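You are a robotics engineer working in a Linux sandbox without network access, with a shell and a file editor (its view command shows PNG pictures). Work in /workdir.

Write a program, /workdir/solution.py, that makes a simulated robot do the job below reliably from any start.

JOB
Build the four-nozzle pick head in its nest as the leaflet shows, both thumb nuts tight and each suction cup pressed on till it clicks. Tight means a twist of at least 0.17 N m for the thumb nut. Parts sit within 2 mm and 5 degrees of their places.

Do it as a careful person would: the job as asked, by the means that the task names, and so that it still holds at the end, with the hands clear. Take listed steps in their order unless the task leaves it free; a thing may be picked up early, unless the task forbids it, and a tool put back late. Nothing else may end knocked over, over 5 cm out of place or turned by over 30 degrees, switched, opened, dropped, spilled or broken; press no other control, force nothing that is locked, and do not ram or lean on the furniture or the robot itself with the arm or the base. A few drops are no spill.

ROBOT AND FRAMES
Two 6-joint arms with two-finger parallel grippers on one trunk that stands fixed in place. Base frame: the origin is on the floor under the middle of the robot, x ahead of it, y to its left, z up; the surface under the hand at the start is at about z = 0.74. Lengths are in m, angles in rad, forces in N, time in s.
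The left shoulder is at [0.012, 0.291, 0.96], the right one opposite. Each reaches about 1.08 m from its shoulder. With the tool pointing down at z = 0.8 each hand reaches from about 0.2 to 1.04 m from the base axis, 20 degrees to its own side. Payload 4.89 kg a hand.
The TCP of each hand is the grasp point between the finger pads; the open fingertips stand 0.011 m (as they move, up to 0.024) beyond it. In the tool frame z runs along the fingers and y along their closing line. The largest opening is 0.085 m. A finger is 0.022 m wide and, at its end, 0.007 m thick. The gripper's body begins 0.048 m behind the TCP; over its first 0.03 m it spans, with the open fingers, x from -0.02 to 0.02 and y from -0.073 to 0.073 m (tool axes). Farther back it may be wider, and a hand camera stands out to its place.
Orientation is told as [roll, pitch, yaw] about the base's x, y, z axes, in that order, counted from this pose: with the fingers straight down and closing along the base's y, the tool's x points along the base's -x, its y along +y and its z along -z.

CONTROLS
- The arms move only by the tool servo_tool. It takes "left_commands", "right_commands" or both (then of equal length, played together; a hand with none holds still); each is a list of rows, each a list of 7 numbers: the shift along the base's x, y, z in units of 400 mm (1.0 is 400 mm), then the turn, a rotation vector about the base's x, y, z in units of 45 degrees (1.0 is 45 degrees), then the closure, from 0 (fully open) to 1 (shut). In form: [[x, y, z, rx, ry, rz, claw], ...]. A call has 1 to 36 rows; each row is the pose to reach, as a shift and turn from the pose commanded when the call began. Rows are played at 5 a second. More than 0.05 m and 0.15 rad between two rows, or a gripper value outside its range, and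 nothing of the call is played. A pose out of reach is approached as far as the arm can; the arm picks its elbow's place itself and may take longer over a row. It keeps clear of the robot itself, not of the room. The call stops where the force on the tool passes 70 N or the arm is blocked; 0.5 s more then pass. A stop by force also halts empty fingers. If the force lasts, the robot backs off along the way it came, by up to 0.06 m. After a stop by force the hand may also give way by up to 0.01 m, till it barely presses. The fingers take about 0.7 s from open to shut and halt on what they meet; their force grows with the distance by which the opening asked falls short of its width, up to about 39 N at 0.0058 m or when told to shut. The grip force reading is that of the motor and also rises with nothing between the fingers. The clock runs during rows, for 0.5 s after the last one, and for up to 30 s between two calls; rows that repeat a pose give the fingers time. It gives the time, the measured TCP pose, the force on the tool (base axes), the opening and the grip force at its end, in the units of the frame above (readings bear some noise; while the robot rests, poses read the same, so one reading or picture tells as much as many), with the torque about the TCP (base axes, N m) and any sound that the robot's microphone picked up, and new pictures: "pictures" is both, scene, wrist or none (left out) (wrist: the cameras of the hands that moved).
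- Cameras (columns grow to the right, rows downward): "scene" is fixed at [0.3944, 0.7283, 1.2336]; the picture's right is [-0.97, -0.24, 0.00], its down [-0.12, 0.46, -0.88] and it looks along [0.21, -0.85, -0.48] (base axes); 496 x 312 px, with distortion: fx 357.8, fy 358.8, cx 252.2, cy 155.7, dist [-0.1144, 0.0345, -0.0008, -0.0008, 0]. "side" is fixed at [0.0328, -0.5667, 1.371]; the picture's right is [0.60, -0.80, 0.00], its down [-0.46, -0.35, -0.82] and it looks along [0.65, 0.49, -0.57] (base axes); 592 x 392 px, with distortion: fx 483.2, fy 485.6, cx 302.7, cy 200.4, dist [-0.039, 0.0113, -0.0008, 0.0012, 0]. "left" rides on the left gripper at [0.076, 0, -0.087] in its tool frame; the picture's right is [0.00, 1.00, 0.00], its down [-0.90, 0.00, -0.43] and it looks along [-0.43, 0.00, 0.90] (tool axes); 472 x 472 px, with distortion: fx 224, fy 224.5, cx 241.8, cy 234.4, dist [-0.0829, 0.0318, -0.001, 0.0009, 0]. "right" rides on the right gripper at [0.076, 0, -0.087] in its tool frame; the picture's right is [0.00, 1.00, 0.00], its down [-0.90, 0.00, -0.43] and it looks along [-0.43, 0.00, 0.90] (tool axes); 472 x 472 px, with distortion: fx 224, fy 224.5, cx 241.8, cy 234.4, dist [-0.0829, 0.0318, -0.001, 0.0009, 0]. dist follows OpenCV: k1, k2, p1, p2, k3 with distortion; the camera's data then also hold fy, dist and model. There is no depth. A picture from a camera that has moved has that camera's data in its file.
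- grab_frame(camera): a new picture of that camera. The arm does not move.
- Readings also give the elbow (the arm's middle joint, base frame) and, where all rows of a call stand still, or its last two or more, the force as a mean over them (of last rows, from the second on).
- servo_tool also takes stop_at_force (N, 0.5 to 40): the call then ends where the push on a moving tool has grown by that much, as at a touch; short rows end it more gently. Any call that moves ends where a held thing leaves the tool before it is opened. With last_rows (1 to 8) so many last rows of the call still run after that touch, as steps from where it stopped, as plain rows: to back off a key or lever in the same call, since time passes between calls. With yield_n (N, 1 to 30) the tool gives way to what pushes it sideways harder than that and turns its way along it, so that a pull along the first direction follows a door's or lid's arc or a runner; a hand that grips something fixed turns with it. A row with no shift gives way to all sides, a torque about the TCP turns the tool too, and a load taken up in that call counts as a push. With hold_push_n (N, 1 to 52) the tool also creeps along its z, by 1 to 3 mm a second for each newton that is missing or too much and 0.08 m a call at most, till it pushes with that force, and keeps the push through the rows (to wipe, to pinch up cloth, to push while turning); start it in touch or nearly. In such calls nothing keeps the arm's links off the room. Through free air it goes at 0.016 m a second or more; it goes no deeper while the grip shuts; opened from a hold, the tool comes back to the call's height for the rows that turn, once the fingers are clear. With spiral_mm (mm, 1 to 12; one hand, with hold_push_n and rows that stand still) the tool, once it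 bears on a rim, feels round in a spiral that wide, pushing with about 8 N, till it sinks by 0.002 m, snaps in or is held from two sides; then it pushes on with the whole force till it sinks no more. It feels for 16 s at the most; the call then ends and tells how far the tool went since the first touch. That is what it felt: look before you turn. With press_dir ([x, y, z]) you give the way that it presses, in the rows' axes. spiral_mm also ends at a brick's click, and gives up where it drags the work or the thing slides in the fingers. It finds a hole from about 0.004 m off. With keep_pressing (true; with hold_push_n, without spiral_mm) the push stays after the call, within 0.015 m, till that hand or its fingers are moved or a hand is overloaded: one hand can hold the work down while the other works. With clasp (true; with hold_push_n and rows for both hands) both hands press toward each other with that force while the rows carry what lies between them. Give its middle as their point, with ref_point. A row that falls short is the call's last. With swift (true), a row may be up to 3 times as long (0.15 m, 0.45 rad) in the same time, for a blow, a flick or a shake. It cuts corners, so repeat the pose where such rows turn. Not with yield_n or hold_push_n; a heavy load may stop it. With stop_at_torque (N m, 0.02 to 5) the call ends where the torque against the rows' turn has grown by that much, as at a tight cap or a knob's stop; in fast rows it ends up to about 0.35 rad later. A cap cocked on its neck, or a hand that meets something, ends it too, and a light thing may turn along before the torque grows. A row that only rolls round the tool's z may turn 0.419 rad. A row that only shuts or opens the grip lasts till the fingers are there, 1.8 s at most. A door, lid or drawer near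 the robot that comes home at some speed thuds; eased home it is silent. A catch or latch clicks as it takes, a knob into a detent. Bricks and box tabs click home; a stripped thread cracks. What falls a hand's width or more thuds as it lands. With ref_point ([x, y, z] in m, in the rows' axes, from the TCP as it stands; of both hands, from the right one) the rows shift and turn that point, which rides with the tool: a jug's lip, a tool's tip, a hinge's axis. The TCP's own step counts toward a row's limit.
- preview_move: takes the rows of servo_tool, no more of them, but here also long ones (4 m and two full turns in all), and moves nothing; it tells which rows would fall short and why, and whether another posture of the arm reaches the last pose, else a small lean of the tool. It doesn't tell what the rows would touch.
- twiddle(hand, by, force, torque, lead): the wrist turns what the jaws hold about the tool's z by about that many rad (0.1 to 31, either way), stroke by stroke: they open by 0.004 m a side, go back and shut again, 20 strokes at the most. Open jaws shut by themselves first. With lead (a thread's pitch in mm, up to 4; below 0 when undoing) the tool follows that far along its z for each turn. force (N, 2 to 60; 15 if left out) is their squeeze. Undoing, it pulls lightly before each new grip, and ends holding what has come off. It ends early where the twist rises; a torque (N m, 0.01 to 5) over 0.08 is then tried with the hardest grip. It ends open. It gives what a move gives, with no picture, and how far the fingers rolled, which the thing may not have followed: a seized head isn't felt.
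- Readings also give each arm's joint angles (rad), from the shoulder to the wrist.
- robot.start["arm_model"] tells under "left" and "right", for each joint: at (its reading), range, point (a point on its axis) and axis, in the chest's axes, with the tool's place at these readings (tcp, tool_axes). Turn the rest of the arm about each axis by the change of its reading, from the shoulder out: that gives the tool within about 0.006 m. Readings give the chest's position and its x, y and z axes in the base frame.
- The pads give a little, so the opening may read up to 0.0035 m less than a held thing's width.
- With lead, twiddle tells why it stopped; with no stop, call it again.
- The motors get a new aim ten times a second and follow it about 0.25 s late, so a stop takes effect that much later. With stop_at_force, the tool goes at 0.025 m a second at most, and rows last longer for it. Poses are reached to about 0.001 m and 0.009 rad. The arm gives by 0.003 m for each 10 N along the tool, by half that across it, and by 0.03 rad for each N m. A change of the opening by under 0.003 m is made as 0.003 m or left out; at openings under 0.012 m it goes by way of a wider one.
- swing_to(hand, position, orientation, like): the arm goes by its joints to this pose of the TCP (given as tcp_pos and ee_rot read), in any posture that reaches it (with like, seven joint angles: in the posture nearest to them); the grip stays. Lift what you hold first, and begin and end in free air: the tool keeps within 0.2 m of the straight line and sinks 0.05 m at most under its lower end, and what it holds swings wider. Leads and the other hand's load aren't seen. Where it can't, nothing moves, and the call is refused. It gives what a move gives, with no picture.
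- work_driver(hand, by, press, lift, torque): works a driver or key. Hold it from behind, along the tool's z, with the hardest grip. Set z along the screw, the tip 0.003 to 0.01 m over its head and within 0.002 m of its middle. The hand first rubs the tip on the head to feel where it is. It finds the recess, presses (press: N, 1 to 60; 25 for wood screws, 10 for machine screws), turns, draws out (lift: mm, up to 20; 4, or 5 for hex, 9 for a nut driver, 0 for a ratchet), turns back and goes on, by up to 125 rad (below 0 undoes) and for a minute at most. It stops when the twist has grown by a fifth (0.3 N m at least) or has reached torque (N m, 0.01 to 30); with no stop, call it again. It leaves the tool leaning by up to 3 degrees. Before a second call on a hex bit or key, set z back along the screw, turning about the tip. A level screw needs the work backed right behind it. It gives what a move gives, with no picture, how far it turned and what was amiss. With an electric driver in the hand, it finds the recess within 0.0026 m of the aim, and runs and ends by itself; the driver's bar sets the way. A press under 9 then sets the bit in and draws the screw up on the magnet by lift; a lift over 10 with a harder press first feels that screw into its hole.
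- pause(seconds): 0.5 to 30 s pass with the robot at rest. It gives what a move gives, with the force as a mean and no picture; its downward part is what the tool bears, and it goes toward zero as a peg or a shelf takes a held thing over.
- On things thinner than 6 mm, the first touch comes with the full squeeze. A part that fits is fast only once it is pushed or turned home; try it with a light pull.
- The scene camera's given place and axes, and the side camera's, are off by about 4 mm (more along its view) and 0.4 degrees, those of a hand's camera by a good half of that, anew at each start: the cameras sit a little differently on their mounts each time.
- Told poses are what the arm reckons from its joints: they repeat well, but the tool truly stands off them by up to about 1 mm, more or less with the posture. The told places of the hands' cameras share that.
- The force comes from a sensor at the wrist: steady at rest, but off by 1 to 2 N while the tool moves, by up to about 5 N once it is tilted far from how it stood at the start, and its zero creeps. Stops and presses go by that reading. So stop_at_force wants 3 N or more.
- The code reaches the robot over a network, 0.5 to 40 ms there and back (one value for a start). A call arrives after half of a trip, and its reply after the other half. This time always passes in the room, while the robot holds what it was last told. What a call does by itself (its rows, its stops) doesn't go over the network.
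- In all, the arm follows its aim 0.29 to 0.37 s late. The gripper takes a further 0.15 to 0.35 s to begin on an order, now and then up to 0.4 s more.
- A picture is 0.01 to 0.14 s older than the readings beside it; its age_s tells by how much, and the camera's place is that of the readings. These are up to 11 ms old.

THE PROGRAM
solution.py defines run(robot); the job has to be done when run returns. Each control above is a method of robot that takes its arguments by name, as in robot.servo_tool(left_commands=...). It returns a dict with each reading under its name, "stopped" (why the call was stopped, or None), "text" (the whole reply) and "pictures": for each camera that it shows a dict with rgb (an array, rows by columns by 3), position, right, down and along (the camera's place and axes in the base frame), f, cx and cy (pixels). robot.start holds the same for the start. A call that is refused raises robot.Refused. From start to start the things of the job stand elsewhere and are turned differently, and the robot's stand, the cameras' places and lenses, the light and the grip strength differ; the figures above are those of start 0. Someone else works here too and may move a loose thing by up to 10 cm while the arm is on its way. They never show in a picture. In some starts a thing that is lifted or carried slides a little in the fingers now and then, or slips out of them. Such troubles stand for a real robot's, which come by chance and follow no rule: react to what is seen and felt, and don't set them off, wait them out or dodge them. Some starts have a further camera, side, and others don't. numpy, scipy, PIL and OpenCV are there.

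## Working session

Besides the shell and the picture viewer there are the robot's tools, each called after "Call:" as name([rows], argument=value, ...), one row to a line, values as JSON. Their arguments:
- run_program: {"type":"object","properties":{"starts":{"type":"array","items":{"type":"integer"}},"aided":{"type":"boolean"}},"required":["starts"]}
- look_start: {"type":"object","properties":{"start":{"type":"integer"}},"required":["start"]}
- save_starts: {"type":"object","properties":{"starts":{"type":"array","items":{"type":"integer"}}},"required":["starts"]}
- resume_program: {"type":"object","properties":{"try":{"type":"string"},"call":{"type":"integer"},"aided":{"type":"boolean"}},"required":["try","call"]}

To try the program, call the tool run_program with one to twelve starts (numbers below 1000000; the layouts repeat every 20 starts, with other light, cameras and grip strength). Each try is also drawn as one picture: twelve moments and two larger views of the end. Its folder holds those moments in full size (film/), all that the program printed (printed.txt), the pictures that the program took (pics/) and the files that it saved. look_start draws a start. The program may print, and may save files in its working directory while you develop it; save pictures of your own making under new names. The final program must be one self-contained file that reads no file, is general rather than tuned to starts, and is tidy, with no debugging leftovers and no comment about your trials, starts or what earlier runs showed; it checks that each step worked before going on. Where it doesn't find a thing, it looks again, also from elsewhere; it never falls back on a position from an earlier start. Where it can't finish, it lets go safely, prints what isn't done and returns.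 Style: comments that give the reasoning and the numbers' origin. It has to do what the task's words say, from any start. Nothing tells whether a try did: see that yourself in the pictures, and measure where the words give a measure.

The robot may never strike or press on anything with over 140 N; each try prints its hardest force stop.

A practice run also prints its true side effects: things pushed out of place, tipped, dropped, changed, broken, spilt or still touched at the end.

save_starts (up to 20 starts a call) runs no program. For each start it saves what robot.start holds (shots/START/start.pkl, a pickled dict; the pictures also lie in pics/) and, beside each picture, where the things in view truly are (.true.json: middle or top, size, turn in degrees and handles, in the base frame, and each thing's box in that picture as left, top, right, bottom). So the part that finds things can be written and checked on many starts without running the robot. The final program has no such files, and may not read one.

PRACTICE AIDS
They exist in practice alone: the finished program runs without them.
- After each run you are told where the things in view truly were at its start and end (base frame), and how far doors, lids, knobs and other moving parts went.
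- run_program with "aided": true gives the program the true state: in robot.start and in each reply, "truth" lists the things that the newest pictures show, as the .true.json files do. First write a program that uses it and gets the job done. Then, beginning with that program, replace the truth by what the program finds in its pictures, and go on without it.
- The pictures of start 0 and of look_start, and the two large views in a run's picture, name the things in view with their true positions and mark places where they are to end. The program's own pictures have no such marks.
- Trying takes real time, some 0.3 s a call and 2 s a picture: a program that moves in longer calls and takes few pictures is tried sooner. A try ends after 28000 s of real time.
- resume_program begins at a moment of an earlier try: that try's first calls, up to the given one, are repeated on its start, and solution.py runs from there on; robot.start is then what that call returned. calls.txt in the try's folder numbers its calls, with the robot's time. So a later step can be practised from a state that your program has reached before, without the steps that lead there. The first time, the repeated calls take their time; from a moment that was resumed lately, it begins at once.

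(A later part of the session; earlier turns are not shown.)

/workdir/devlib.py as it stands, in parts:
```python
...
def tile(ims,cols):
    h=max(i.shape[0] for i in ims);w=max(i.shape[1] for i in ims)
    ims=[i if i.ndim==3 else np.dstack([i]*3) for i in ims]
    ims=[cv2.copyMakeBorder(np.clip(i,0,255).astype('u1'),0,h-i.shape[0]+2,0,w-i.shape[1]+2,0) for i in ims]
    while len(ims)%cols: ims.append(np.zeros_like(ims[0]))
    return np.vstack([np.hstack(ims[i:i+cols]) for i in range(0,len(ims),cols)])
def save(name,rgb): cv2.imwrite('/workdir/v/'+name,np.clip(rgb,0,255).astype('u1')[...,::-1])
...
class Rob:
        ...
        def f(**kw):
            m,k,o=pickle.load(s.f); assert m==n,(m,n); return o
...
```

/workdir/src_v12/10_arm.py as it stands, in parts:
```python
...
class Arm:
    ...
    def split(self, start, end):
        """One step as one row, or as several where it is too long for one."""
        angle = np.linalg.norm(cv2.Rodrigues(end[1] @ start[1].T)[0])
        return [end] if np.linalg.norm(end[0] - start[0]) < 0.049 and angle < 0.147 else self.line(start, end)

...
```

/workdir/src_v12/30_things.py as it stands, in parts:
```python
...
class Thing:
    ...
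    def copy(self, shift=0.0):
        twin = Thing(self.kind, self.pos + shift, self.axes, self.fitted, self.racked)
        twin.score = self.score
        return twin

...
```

Call:
run_program(starts=[5008,5009,5010,5011,5012,5013,5014,5015,5016,5017])

```text
start 5008: the program ran to its end; ended at 920 s after 357 calls; force stops 0; side effects: none; picture: runs/036_start5008/film.png
truly, at the start (base frame, m): manifold block middle [0.773, -0.149, 0.777], turned 111.0 degrees; guide bush middle [0.527, 0.163, 0.748], turned 11.0 degrees; nozzle shaft middle [0.63, 0.341, 0.777], turned -94.0 degrees; guide bush middle [0.765, 0.08, 0.753], turned -100.0 degrees; nozzle shaft middle [0.627, 0.3, 0.777], turned -94.0 degrees; guide bush middle [0.589, 0.424, 0.753], turned 59.0 degrees; nozzle shaft middle [0.624, 0.258, 0.777], turned -94.0 degrees; guide bush middle [0.737, 0.191, 0.753], turned -110.0 degrees; nozzle shaft middle [0.622, 0.216, 0.777], turned -94.0 degrees; spacer sleeve middle [0.528, -0.18, 0.757], turned 2.0 degrees; spacer sleeve middle [0.516, 0.008, 0.757], turned -134.0 degrees; keeper bar middle [0.49, 0.074, 0.744], turned -126.0 degrees; suction cup middle [0.774, -0.352, 0.751], turned -88.0 degrees; suction cup middle [0.505, -0.079, 0.751], turned -105.0 degrees; suction cup middle [0.504, 0.093, 0.759], turned -172.0 degrees; suction cup middle [0.654, -0.223, 0.76], turned -56.0 degrees
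truly, at the end (base frame, m): manifold block middle [0.655, 0.04, 0.787], turned 90.0 degrees; guide bush middle [0.655, 0.001, 0.773], turned 43.0 degrees; nozzle shaft middle [0.656, 0.001, 0.797], turned -93.0 degrees; guide bush middle [0.655, 0.079, 0.773], turned -99.0 degrees; nozzle shaft middle [0.656, 0.027, 0.797], turned -93.0 degrees; guide bush middle [0.655, 0.027, 0.773], turned 59.0 degrees; nozzle shaft middle [0.655, 0.053, 0.797], turned -94.0 degrees; guide bush middle [0.655, 0.053, 0.773], turned -110.0 degrees; nozzle shaft middle [0.655, 0.079, 0.797], turned -93.0 degrees; spacer sleeve middle [0.656, -0.036, 0.791], turned 2.0 degrees; spacer sleeve middle [0.655, 0.116, 0.791], turned -134.0 degrees; keeper bar middle [0.655, 0.04, 0.812], turned -90.0 degrees; suction cup middle [0.656, 0.027, 0.832], turned -76.0 degrees; suction cup middle [0.655, 0.053, 0.831], turned -105.0 degrees; suction cup middle [0.655, 0.079, 0.831], turned -169.0 degrees; suction cup middle [0.656, 0.001, 0.831], turned -56.0 degrees
the bush is not plain to see in its place; trying again
the black cup is not where it was; trying again
The pick head is built.

start 5009: the program ran to its end; ended at 863 s after 329 calls; force stops 0; side effects: none; picture: runs/036_start5009/film.png
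truly, at the start (base frame, m): manifold block middle [0.758, 0.034, 0.777], turned -89.0 degrees; guide bush middle [0.501, 0.052, 0.753], turned 84.0 degrees; nozzle shaft middle [0.716, 0.333, 0.777], turned -93.0 degrees; guide bush middle [0.514, 0.314, 0.753], turned 60.0 degrees; nozzle shaft middle [0.713, 0.291, 0.777], turned -93.0 degrees; guide bush middle [0.745, 0.258, 0.753], turned 127.0 degrees; nozzle shaft middle [0.711, 0.249, 0.777], turned -93.0 degrees; guide bush middle [0.564, 0.416, 0.753], turned -12.0 degrees; nozzle shaft middle [0.709, 0.207, 0.777], turned -93.0 degrees; spacer sleeve middle [0.69, -0.232, 0.757], turned -9.0 degrees; spacer sleeve middle [0.693, -0.047, 0.757], turned -22.0 degrees; keeper bar middle [0.44, 0.129, 0.744], turned 97.0 degrees; suction cup middle [0.768, -0.332, 0.751], turned -50.0 degrees; suction cup middle [0.667, 0.144, 0.751], turned 173.0 degrees; suction cup middle [0.479, -0.128, 0.751], turned -86.0 degrees; suction cup middle [0.516, 0.089, 0.751], turned -117.0 degrees
truly, at the end (base frame, m): manifold block middle [0.605, 0.04, 0.787], turned -90.0 degrees; guide bush middle [0.606, 0.079, 0.773], turned 84.0 degrees; nozzle shaft middle [0.606, 0.001, 0.797], turned -93.0 degrees; guide bush middle [0.606, 0.027, 0.773], turned 60.0 degrees; nozzle shaft middle [0.606, 0.027, 0.797], turned -110.0 degrees; guide bush middle [0.606, 0.053, 0.773], turned 38.0 degrees; nozzle shaft middle [0.605, 0.053, 0.797], turned -95.0 degrees; guide bush middle [0.605, 0.001, 0.773], turned -12.0 degrees; nozzle shaft middle [0.606, 0.079, 0.797], turned -113.0 degrees; spacer sleeve middle [0.605, -0.036, 0.791], turned -10.0 degrees; spacer sleeve middle [0.606, 0.116, 0.791], turned -23.0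 degrees; keeper bar middle [0.605, 0.04, 0.812], turned 90.0 degrees; suction cup middle [0.605, 0.027, 0.832], turned -49.0 degrees; suction cup middle [0.606, 0.001, 0.831], turned 74.0 degrees; suction cup middle [0.606, 0.079, 0.832], turned -84.0 degrees; suction cup middle [0.605, 0.053, 0.831], turned -117.0 degrees
the left hand was stopped: stopped in row 5 (left hand): the held thing left the tool; the commanded pose is now the measured one; trying again
the right hand was stopped: stopped in row 9 (right hand): the held thing left the tool; the commanded pose is now the measured one; trying again
the blue cup is not where it was; trying again
The pick head is built.

start 5010: the program ran to its end; ended at 1053 s after 428 calls; force stops 0; side effects: none; picture: runs/036_start5010/film.png
truly, at the start (base frame, m): manifold block middle [0.667, -0.004, 0.777], turned 102.0 degrees; guide bush middle [0.458, 0.17, 0.753], turned 82.0 degrees; nozzle shaft middle [0.64, 0.263, 0.777], turned -94.0 degrees; guide bush middle [0.478, 0.116, 0.753], turned 102.0 degrees; nozzle shaft middle [0.637, 0.221, 0.777], turned -94.0 degrees; guide bush middle [0.522, 0.301, 0.753], turned 46.0 degrees; nozzle shaft middle [0.634, 0.179, 0.777], turned -94.0 degrees; guide bush middle [0.523, -0.185, 0.753], turned 30.0 degrees; nozzle shaft middle [0.631, 0.137, 0.777], turned -94.0 degrees; spacer sleeve middle [0.54, -0.105, 0.757], turned -13.0 degrees; spacer sleeve middle [0.508, 0.01, 0.757], turned -116.0 degrees; keeper bar middle [0.463, -0.155, 0.744], turned -84.0 degrees; suction cup middle [0.635, -0.237, 0.76], turned 91.0 degrees; suction cup middle [0.488, -0.025, 0.751], turned -18.0 degrees; suction cup middle [0.604, -0.024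, 0.761], turned 176.0 degrees; suction cup middle [0.624, -0.436, 0.751], turned -23.0 degrees
truly, at the end (base frame, m): manifold block middle [0.605, -0.06, 0.787], turned 90.0 degrees; guide bush middle [0.605, -0.047, 0.773], turned 82.0 degrees; nozzle shaft middle [0.605, -0.099, 0.797], turned -94.0 degrees; guide bush middle [0.605, -0.099, 0.773], turned 102.0 degrees; nozzle shaft middle [0.605, -0.073, 0.797], turned -95.0 degrees; guide bush middle [0.605, -0.073, 0.773], turned 45.0 degrees; nozzle shaft middle [0.605, -0.047, 0.797], turned -94.0 degrees; guide bush middle [0.605, -0.021, 0.773], turned 30.0 degrees; nozzle shaft middle [0.606, -0.021, 0.797], turned -95.0 degrees; spacer sleeve middle [0.605, -0.136, 0.791], turned 16.0 degrees; spacer sleeve middle [0.605, 0.015, 0.791], turned -116.0 degrees; keeper bar middle [0.605, -0.06, 0.812], turned -90.0 degrees; suction cup middle [0.605, -0.073, 0.831], turned 92.0 degrees; suction cup middle [0.605, -0.099, 0.831], turned -105.0 degrees; suction cup middle [0.606, -0.021, 0.831], turned 175.0 degrees; suction cup middle [0.605, -0.047, 0.831], turned -23.0 degrees
the right hand was stopped: stopped in row 8 (right hand): the held thing left the tool; the commanded pose is now the measured one; trying again
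the right hand was stopped: stopped in row 8 (right hand): the held thing left the tool; the commanded pose is now the measured one; trying again
the right hand was stopped: stopped in row 6 (right hand): the held thing left the tool; the commanded pose is now the measured one; trying again
The pick head is built.

start 5011: the program ran to its end; ended at 752 s after 261 calls; force stops 0; side effects: none; picture: runs/036_start5011/film.png
truly, at the start (base frame, m): manifold block middle [0.846, 0.023, 0.777], turned 89.0 degrees; guide bush middle [0.793, 0.063, 0.753], turned 74.0 degrees; nozzle shaft middle [0.808, 0.391, 0.777], turned -97.0 degrees; guide bush middle [0.87, 0.235, 0.753], turned -22.0 degrees; nozzle shaft middle [0.802, 0.35, 0.777], turned -97.0 degrees; guide bush middle [0.655, 0.116, 0.753], turned -115.0 degrees; nozzle shaft middle [0.797, 0.308, 0.777], turned -97.0 degrees; guide bush middle [0.623, -0.053, 0.753], turned 74.0 degrees; nozzle shaft middle [0.792, 0.266, 0.777], turned -97.0 degrees; spacer sleeve middle [0.844, 0.148, 0.757], turned 173.0 degrees; spacer sleeve middle [0.615, 0.133, 0.757], turned 33.0 degrees; keeper bar middle [0.534, 0.237, 0.744], turned 110.0 degrees; suction cup middle [0.925, -0.148, 0.751], turned 127.0 degrees; suction cup middle [0.715, -0.221, 0.76], turned -41.0 degrees; suction cup middle [0.859, -0.134, 0.751], turned -87.0 degrees; suction cup middle [0.648, 0.044, 0.751], turned -15.0 degrees
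truly, at the end (base frame, m): manifold block middle [0.755, 0.09, 0.787], turned 90.0 degrees; guide bush middle [0.755, 0.129, 0.773], turned 148.0 degrees; nozzle shaft middle [0.755, 0.051, 0.797], turned -97.0 degrees; guide bush middle [0.755, 0.051, 0.773], turned -23.0 degrees; nozzle shaft middle [0.755, 0.077, 0.797], turned -96.0 degrees; guide bush middle [0.755, 0.103, 0.773], turned -115.0 degrees; nozzle shaft middle [0.755, 0.103, 0.797], turned -98.0 degrees; guide bush middle [0.755, 0.077, 0.773], turned 76.0 degrees; nozzle shaft middle [0.755, 0.129, 0.797], turned -97.0 degrees; spacer sleeve middle [0.755, 0.165, 0.791], turned 173.0 degrees; spacer sleeve middle [0.755, 0.014, 0.791], turned 33.0 degrees; keeper bar middle [0.755, 0.089, 0.812], turned 90.0 degrees; suction cup middle [0.755, 0.077, 0.831], turned 128.0 degrees; suction cup middle [0.755, 0.051, 0.831], turned -42.0 degrees; suction cup middle [0.755, 0.129, 0.831], turned -87.0 degrees; suction cup middle [0.755, 0.103, 0.831], turned -15.0 degrees
The pick head is built.

start 5012: the program ran to its end; ended at 766 s after 273 calls; force stops 0; side effects: none; picture: runs/036_start5012/film.png
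truly, at the start (base frame, m): manifold block middle [0.863, -0.031, 0.777], turned -80.0 degrees; guide bush middle [0.786, 0.329, 0.753], turned -72.0 degrees; nozzle shaft middle [0.65, 0.295, 0.777], turned -75.0 degrees; guide bush middle [0.67, -0.089, 0.753], turned -137.0 degrees; nozzle shaft middle [0.662, 0.254, 0.777], turned -75.0 degrees; guide bush middle [0.758, 0.114, 0.753], turned -159.0 degrees; nozzle shaft middle [0.673, 0.214, 0.777], turned -75.0 degrees; guide bush middle [0.75, 0.027, 0.763], turned -178.0 degrees; nozzle shaft middle [0.684, 0.173, 0.777], turned -75.0 degrees; spacer sleeve middle [0.799, 0.025, 0.757], turned 50.0 degrees; spacer sleeve middle [0.841, 0.089, 0.757], turned -55.0 degrees; keeper bar middle [0.553, 0.019, 0.744], turned 161.0 degrees; suction cup middle [0.85, -0.39, 0.751], turned -9.0 degrees; suction cup middle [0.754, -0.385, 0.751], turned -172.0 degrees; suction cup middle [0.685, -0.017, 0.751], turned 7.0 degrees; suction cup middle [0.867, -0.234, 0.751], turned 36.0 degrees
truly, at the end (base frame, m): manifold block middle [0.755, -0.01, 0.787], turned -90.0 degrees; guide bush middle [0.755, -0.049, 0.773], turned -78.0 degrees; nozzle shaft middle [0.755, -0.048, 0.797], turned -73.0 degrees; guide bush middle [0.755, 0.004, 0.773], turned -136.0 degrees; nozzle shaft middle [0.756, -0.023, 0.797], turned -73.0 degrees; guide bush middle [0.755, 0.03, 0.773], turned -158.0 degrees; nozzle shaft middle [0.756, 0.004, 0.797], turned -74.0 degrees; guide bush middle [0.755, -0.023, 0.773], turned -175.0 degrees; nozzle shaft middle [0.756, 0.03, 0.797], turned -73.0 degrees; spacer sleeve middle [0.755, 0.066, 0.791], turned 124.0 degrees; spacer sleeve middle [0.755, -0.086, 0.791], turned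 -55.0 degrees; keeper bar middle [0.756, -0.009, 0.812], turned 90.0 degrees; suction cup middle [0.755, -0.023, 0.832], turned -11.0 degrees; suction cup middle [0.755, -0.048, 0.831], turned -172.0 degrees; suction cup middle [0.756, 0.029, 0.831], turned -50.0 degrees; suction cup middle [0.756, 0.003, 0.831], turned 36.0 degrees
The pick head is built.

start 5013: the program ran to its end; ended at 775 s after 281 calls; force stops 0; side effects: none; picture: runs/036_start5013/film.png
truly, at the start (base frame, m): manifold block middle [0.511, 0.069, 0.777], turned -163.0 degrees; guide bush middle [0.517, 0.225, 0.753], turned -63.0 degrees; nozzle shaft middle [0.771, 0.254, 0.777], turned -122.0 degrees; guide bush middle [0.656, 0.362, 0.753], turned 46.0 degrees; nozzle shaft middle [0.749, 0.218, 0.777], turned -122.0 degrees; guide bush middle [0.652, 0.255, 0.753], turned 151.0 degrees; nozzle shaft middle [0.726, 0.183, 0.777], turned -122.0 degrees; guide bush middle [0.711, -0.121, 0.753], turned 45.0 degrees; nozzle shaft middle [0.704, 0.147, 0.777], turned -122.0 degrees; spacer sleeve middle [0.726, 0.086, 0.757], turned 158.0 degrees; spacer sleeve middle [0.568, -0.128, 0.757], turned -115.0 degrees; keeper bar middle [0.526, -0.037, 0.744], turned 19.0 degrees; suction cup middle [0.896, -0.314, 0.751], turned -176.0 degrees; suction cup middle [0.653, -0.056, 0.761], turned -154.0 degrees; suction cup middle [0.793, -0.194, 0.751], turned -91.0 degrees; suction cup middle [0.511, -0.308, 0.751], turned 147.0 degrees
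truly, at the end (base frame, m): manifold block middle [0.655, -0.01, 0.787], turned -90.0 degrees; guide bush middle [0.655, -0.023, 0.773], turned -63.0 degrees; nozzle shaft middle [0.655, -0.049, 0.797], turned -122.0 degrees; guide bush middle [0.655, -0.049, 0.773], turned 46.0 degrees; nozzle shaft middle [0.655, -0.023, 0.797], turned -122.0 degrees; guide bush middle [0.655, 0.003, 0.773], turned 150.0 degrees; nozzle shaft middle [0.655, 0.003, 0.797], turned -122.0 degrees; guide bush middle [0.655, 0.029, 0.773], turned 45.0 degrees; nozzle shaft middle [0.655, 0.029, 0.797], turned -122.0 degrees; spacer sleeve middle [0.655, 0.066, 0.791], turned 157.0 degrees; spacer sleeve middle [0.655, -0.086, 0.791], turned -115.0 degrees; keeper bar middle [0.655, -0.01, 0.812], turned 90.0 degrees; suction cup middle [0.655, -0.023, 0.831], turned 155.0 degrees; suction cup middle [0.655, 0.003, 0.831], turned -164.0 degrees; suction cup middle [0.655, 0.029, 0.831], turned -91.0 degrees; suction cup middle [0.655, -0.049, 0.831], turned 147.0 degrees
the blue cup is not where it was; trying again
The pick head is built.

start 5014: the program ran to its end; ended at 842 s after 312 calls; force stops 0; side effects: none; picture: runs/036_start5014/film.png
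truly, at the start (base frame, m): manifold block middle [0.786, -0.044, 0.777], turned -89.0 degrees; guide bush middle [0.725, 0.108, 0.753], turned -167.0 degrees; nozzle shaft middle [0.687, 0.309, 0.777], turned -79.0 degrees; guide bush middle [0.715, 0.364, 0.753], turned 124.0 degrees; nozzle shaft middle [0.695, 0.268, 0.777], turned -79.0 degrees; guide bush middle [0.578, 0.117, 0.753], turned -159.0 degrees; nozzle shaft middle [0.703, 0.227, 0.777], turned -79.0 degrees; guide bush middle [0.651, -0.035, 0.758], turned -89.0 degrees; nozzle shaft middle [0.711, 0.186, 0.777], turned -79.0 degrees; spacer sleeve middle [0.536, -0.086, 0.757], turned -167.0 degrees; spacer sleeve middle [0.728, -0.011, 0.757], turned 46.0 degrees; keeper bar middle [0.414, 0.082, 0.744], turned -116.0 degrees; suction cup middle [0.661, 0.045, 0.761], turned 56.0 degrees; suction cup middle [0.548, -0.123, 0.751], turned 152.0 degrees; suction cup middle [0.758, -0.262, 0.751], turned 93.0 degrees; suction cup middle [0.521, 0.075, 0.751], turned 156.0 degrees
truly, at the end (base frame, m): manifold block middle [0.655, -0.01, 0.787], turned -90.0 degrees; guide bush middle [0.655, 0.029, 0.773], turned -166.0 degrees; nozzle shaft middle [0.655, -0.049, 0.797], turned -78.0 degrees; guide bush middle [0.656, -0.023, 0.773], turned 126.0 degrees; nozzle shaft middle [0.656, -0.023, 0.797], turned -79.0 degrees; guide bush middle [0.656, 0.003, 0.773], turned -158.0 degrees; nozzle shaft middle [0.655, 0.003, 0.797], turned -79.0 degrees; guide bush middle [0.656, -0.049, 0.773], turned -122.0 degrees; nozzle shaft middle [0.656, 0.029, 0.797], turned -79.0 degrees; spacer sleeve middle [0.655, -0.086, 0.791], turned -167.0 degrees; spacer sleeve middle [0.655, 0.066, 0.791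], turned 46.0 degrees; keeper bar middle [0.655, -0.01, 0.812], turned -90.0 degrees; suction cup middle [0.656, 0.029, 0.831], turned 55.0 degrees; suction cup middle [0.655, -0.049, 0.831], turned 153.0 degrees; suction cup middle [0.656, -0.023, 0.831], turned 95.0 degrees; suction cup middle [0.655, 0.003, 0.831], turned 157.0 degrees
the nut is not where it was; trying again
The pick head is built.

start 5015: the program ran to its end; ended at 921 s after 359 calls; force stops 0; side effects: none; picture: runs/036_start5015/film.png
truly, at the start (base frame, m): manifold block middle [0.747, 0.1, 0.777], turned -96.0 degrees; guide bush middle [0.622, 0.431, 0.753], turned 17.0 degrees; nozzle shaft middle [0.53, 0.372, 0.777], turned -62.0 degrees; guide bush middle [0.69, 0.201, 0.753], turned -160.0 degrees; nozzle shaft middle [0.55, 0.335, 0.777], turned -62.0 degrees; guide bush middle [0.424, -0.015, 0.753], turned -102.0 degrees; nozzle shaft middle [0.569, 0.298, 0.777], turned -62.0 degrees; guide bush middle [0.59, -0.087, 0.758], turned 5.0 degrees; nozzle shaft middle [0.589, 0.261, 0.777], turned -62.0 degrees; spacer sleeve middle [0.522, 0.084, 0.757], turned 21.0 degrees; spacer sleeve middle [0.488, -0.349, 0.757], turned 59.0 degrees; keeper bar middle [0.418, -0.092, 0.744], turned -122.0 degrees; suction cup middle [0.552, -0.302, 0.751], turned 162.0 degrees; suction cup middle [0.653, 0.015, 0.747], turned -87.0 degrees; suction cup middle [0.604, -0.145, 0.76], turned 159.0 degrees; suction cup middle [0.74, -0.08, 0.751], turned -145.0 degrees
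truly, at the end (base frame, m): manifold block middle [0.605, 0.04, 0.787], turned 90.0 degrees; guide bush middle [0.605, 0.027, 0.773], turned 17.0 degrees; nozzle shaft middle [0.606, 0.001, 0.797], turned -62.0 degrees; guide bush middle [0.605, 0.079, 0.773], turned -159.0 degrees; nozzle shaft middle [0.605, 0.027, 0.797], turned -61.0 degrees; guide bush middle [0.605, 0.053, 0.773], turned -102.0 degrees; nozzle shaft middle [0.605, 0.053, 0.797], turned -61.0 degrees; guide bush middle [0.605, 0.001, 0.773], turned -72.0 degrees; nozzle shaft middle [0.605, 0.079, 0.797], turned -61.0 degrees; spacer sleeve middle [0.605, 0.116, 0.791], turned 21.0 degrees; spacer sleeve middle [0.605, -0.036, 0.791], turned 44.0 degrees; keeper bar middle [0.606, 0.04, 0.812], turned -90.0 degrees; suction cup middle [0.605, 0.027, 0.831], turned 162.0 degrees; suction cup middle [0.606, 0.001, 0.831], turned -45.0 degrees; suction cup middle [0.605, 0.079, 0.831], turned 159.0 degrees; suction cup middle [0.605, 0.053, 0.831], turned -145.0 degrees
The pick head is built.

start 5016: the program ran to its end; ended at 809 s after 279 calls; force stops 0; side effects: none; picture: runs/036_start5016/film.png
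truly, at the start (base frame, m): manifold block middle [0.849, -0.074, 0.777], turned -86.0 degrees; guide bush middle [0.811, 0.249, 0.753], turned 137.0 degrees; nozzle shaft middle [0.781, 0.185, 0.777], turned -90.0 degrees; guide bush middle [0.746, -0.002, 0.763], turned -169.0 degrees; nozzle shaft middle [0.781, 0.143, 0.777], turned -90.0 degrees; guide bush middle [0.689, 0.174, 0.753], turned 12.0 degrees; nozzle shaft middle [0.781, 0.101, 0.777], turned -90.0 degrees; guide bush middle [0.823, 0.209, 0.753], turned 77.0 degrees; nozzle shaft middle [0.781, 0.059, 0.777], turned -90.0 degrees; spacer sleeve middle [0.854, -0.405, 0.757], turned -133.0 degrees; spacer sleeve middle [0.84, -0.496, 0.757], turned -5.0 degrees; keeper bar middle [0.599, -0.094, 0.744], turned 169.0 degrees; suction cup middle [0.625, -0.181, 0.751], turned -77.0 degrees; suction cup middle [0.581, -0.339, 0.751], turned 10.0 degrees; suction cup middle [0.916, -0.428, 0.751], turned -147.0 degrees; suction cup middle [0.829, -0.455, 0.751], turned 30.0 degrees
truly, at the end (base frame, m): manifold block middle [0.755, -0.11, 0.787], turned -90.0 degrees; guide bush middle [0.755, -0.149, 0.773], turned 138.0 degrees; nozzle shaft middle [0.755, -0.15, 0.797], turned -88.0 degrees; guide bush middle [0.755, -0.071, 0.773], turned -168.0 degrees; nozzle shaft middle [0.755, -0.123, 0.797], turned -90.0 degrees; guide bush middle [0.755, -0.123, 0.773], turned 12.0 degrees; nozzle shaft middle [0.756, -0.097, 0.797], turned -89.0 degrees; guide bush middle [0.755, -0.097, 0.773], turned 104.0 degrees; nozzle shaft middle [0.755, -0.071, 0.797], turned -89.0 degrees; spacer sleeve middle [0.755, -0.035, 0.791], turned -133.0 degrees; spacer sleeve middle [0.756, -0.186, 0.791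], turned -9.0 degrees; keeper bar middle [0.755, -0.111, 0.812], turned 90.0 degrees; suction cup middle [0.755, -0.071, 0.831], turned -74.0 degrees; suction cup middle [0.756, -0.097, 0.831], turned 10.0 degrees; suction cup middle [0.755, -0.123, 0.831], turned -146.0 degrees; suction cup middle [0.755, -0.15, 0.831], turned 10.0 degrees
the bush is not where it was; trying again
The pick head is built.

start 5017: the program ran to its end; ended at 762 s after 287 calls; force stops 0; side effects: none; picture: runs/036_start5017/film.png
truly, at the start (base frame, m): manifold block middle [0.832, 0.136, 0.777], turned -78.0 degrees; guide bush middle [0.57, 0.24, 0.753], turned 30.0 degrees; nozzle shaft middle [0.741, 0.311, 0.777], turned -86.0 degrees; guide bush middle [0.644, 0.031, 0.753], turned 35.0 degrees; nozzle shaft middle [0.743, 0.27, 0.777], turned -86.0 degrees; guide bush middle [0.688, 0.374, 0.753], turned 146.0 degrees; nozzle shaft middle [0.746, 0.228, 0.777], turned -86.0 degrees; guide bush middle [0.555, 0.068, 0.753], turned 58.0 degrees; nozzle shaft middle [0.749, 0.186, 0.777], turned -86.0 degrees; spacer sleeve middle [0.817, -0.172, 0.757], turned -64.0 degrees; spacer sleeve middle [0.648, -0.011, 0.757], turned 90.0 degrees; keeper bar middle [0.585, 0.352, 0.744], turned -70.0 degrees; suction cup middle [0.598, -0.304, 0.751], turned -109.0 degrees; suction cup middle [0.705, 0.018, 0.761], turned 103.0 degrees; suction cup middle [0.876, -0.243, 0.751], turned 8.0 degrees; suction cup middle [0.573, -0.071, 0.751], turned 78.0 degrees
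truly, at the end (base frame, m): manifold block middle [0.705, 0.04, 0.787], turned -90.0 degrees; guide bush middle [0.705, 0.027, 0.773], turned 31.0 degrees; nozzle shaft middle [0.706, 0.001, 0.797], turned -87.0 degrees; guide bush middle [0.705, 0.079, 0.773], turned 50.0 degrees; nozzle shaft middle [0.705, 0.027, 0.797], turned -86.0 degrees; guide bush middle [0.705, 0.001, 0.773], turned 145.0 degrees; nozzle shaft middle [0.705, 0.053, 0.797], turned -86.0 degrees; guide bush middle [0.705, 0.053, 0.773], turned 59.0 degrees; nozzle shaft middle [0.705, 0.079, 0.797], turned -86.0 degrees; spacer sleeve middle [0.705, -0.036, 0.791], turned -65.0 degrees; spacer sleeve middle [0.705, 0.116, 0.791], turned 150.0 degrees; keeper bar middle [0.705, 0.04, 0.812], turned -90.0 degrees; suction cup middle [0.705, 0.027, 0.831], turned -108.0 degrees; suction cup middle [0.706, 0.001, 0.831], turned 103.0 degrees; suction cup middle [0.705, 0.079, 0.831], turned 9.0 degrees; suction cup middle [0.705, 0.053, 0.831], turned 78.0 degrees
the bush is not where it was; trying again
The pick head is built.
```

```bash
cd /workdir && ls runs/036_start5008/pics | tail -4 && cat > t87.py <<'E'
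import glob,json,cv2,numpy as np,sys
from devlib import tile,save
ims=[]
for d in sorted(glob.glob(f'/workdir/runs/{sys.argv[1]}_*')):
    p=sorted(glob.glob(d+'/pics/*.png'),key=lambda f:int(f.split('/')[-1].split('_')[0]))[-1]
    im=cv2.imread(p)[...,::-1][95:290,60:420]; im=cv2.resize(im,None,fx=1.7,fy=1.7,interpolation=cv2.INTER_CUBIC).copy(); cv2.putText(im,d[-4:],(5,22),0,.8,(255,255,0),2); ims.append(im)
save('a.png',tile(ims,3))
E
python3 t87.py 036; for d in runs/036_*; do echo $d $(grep -c twiddle $d/calls.txt); done
```

```text
397_right.json
397_right.png
399_right.json
399_right.png
runs/036_start5008 6
runs/036_start5009 6
runs/036_start5010 6
runs/036_start5011 6
runs/036_start5012 6
runs/036_start5013 6
runs/036_start5014 6
runs/036_start5015 6
runs/036_start5016 7
runs/036_start5017 6
```

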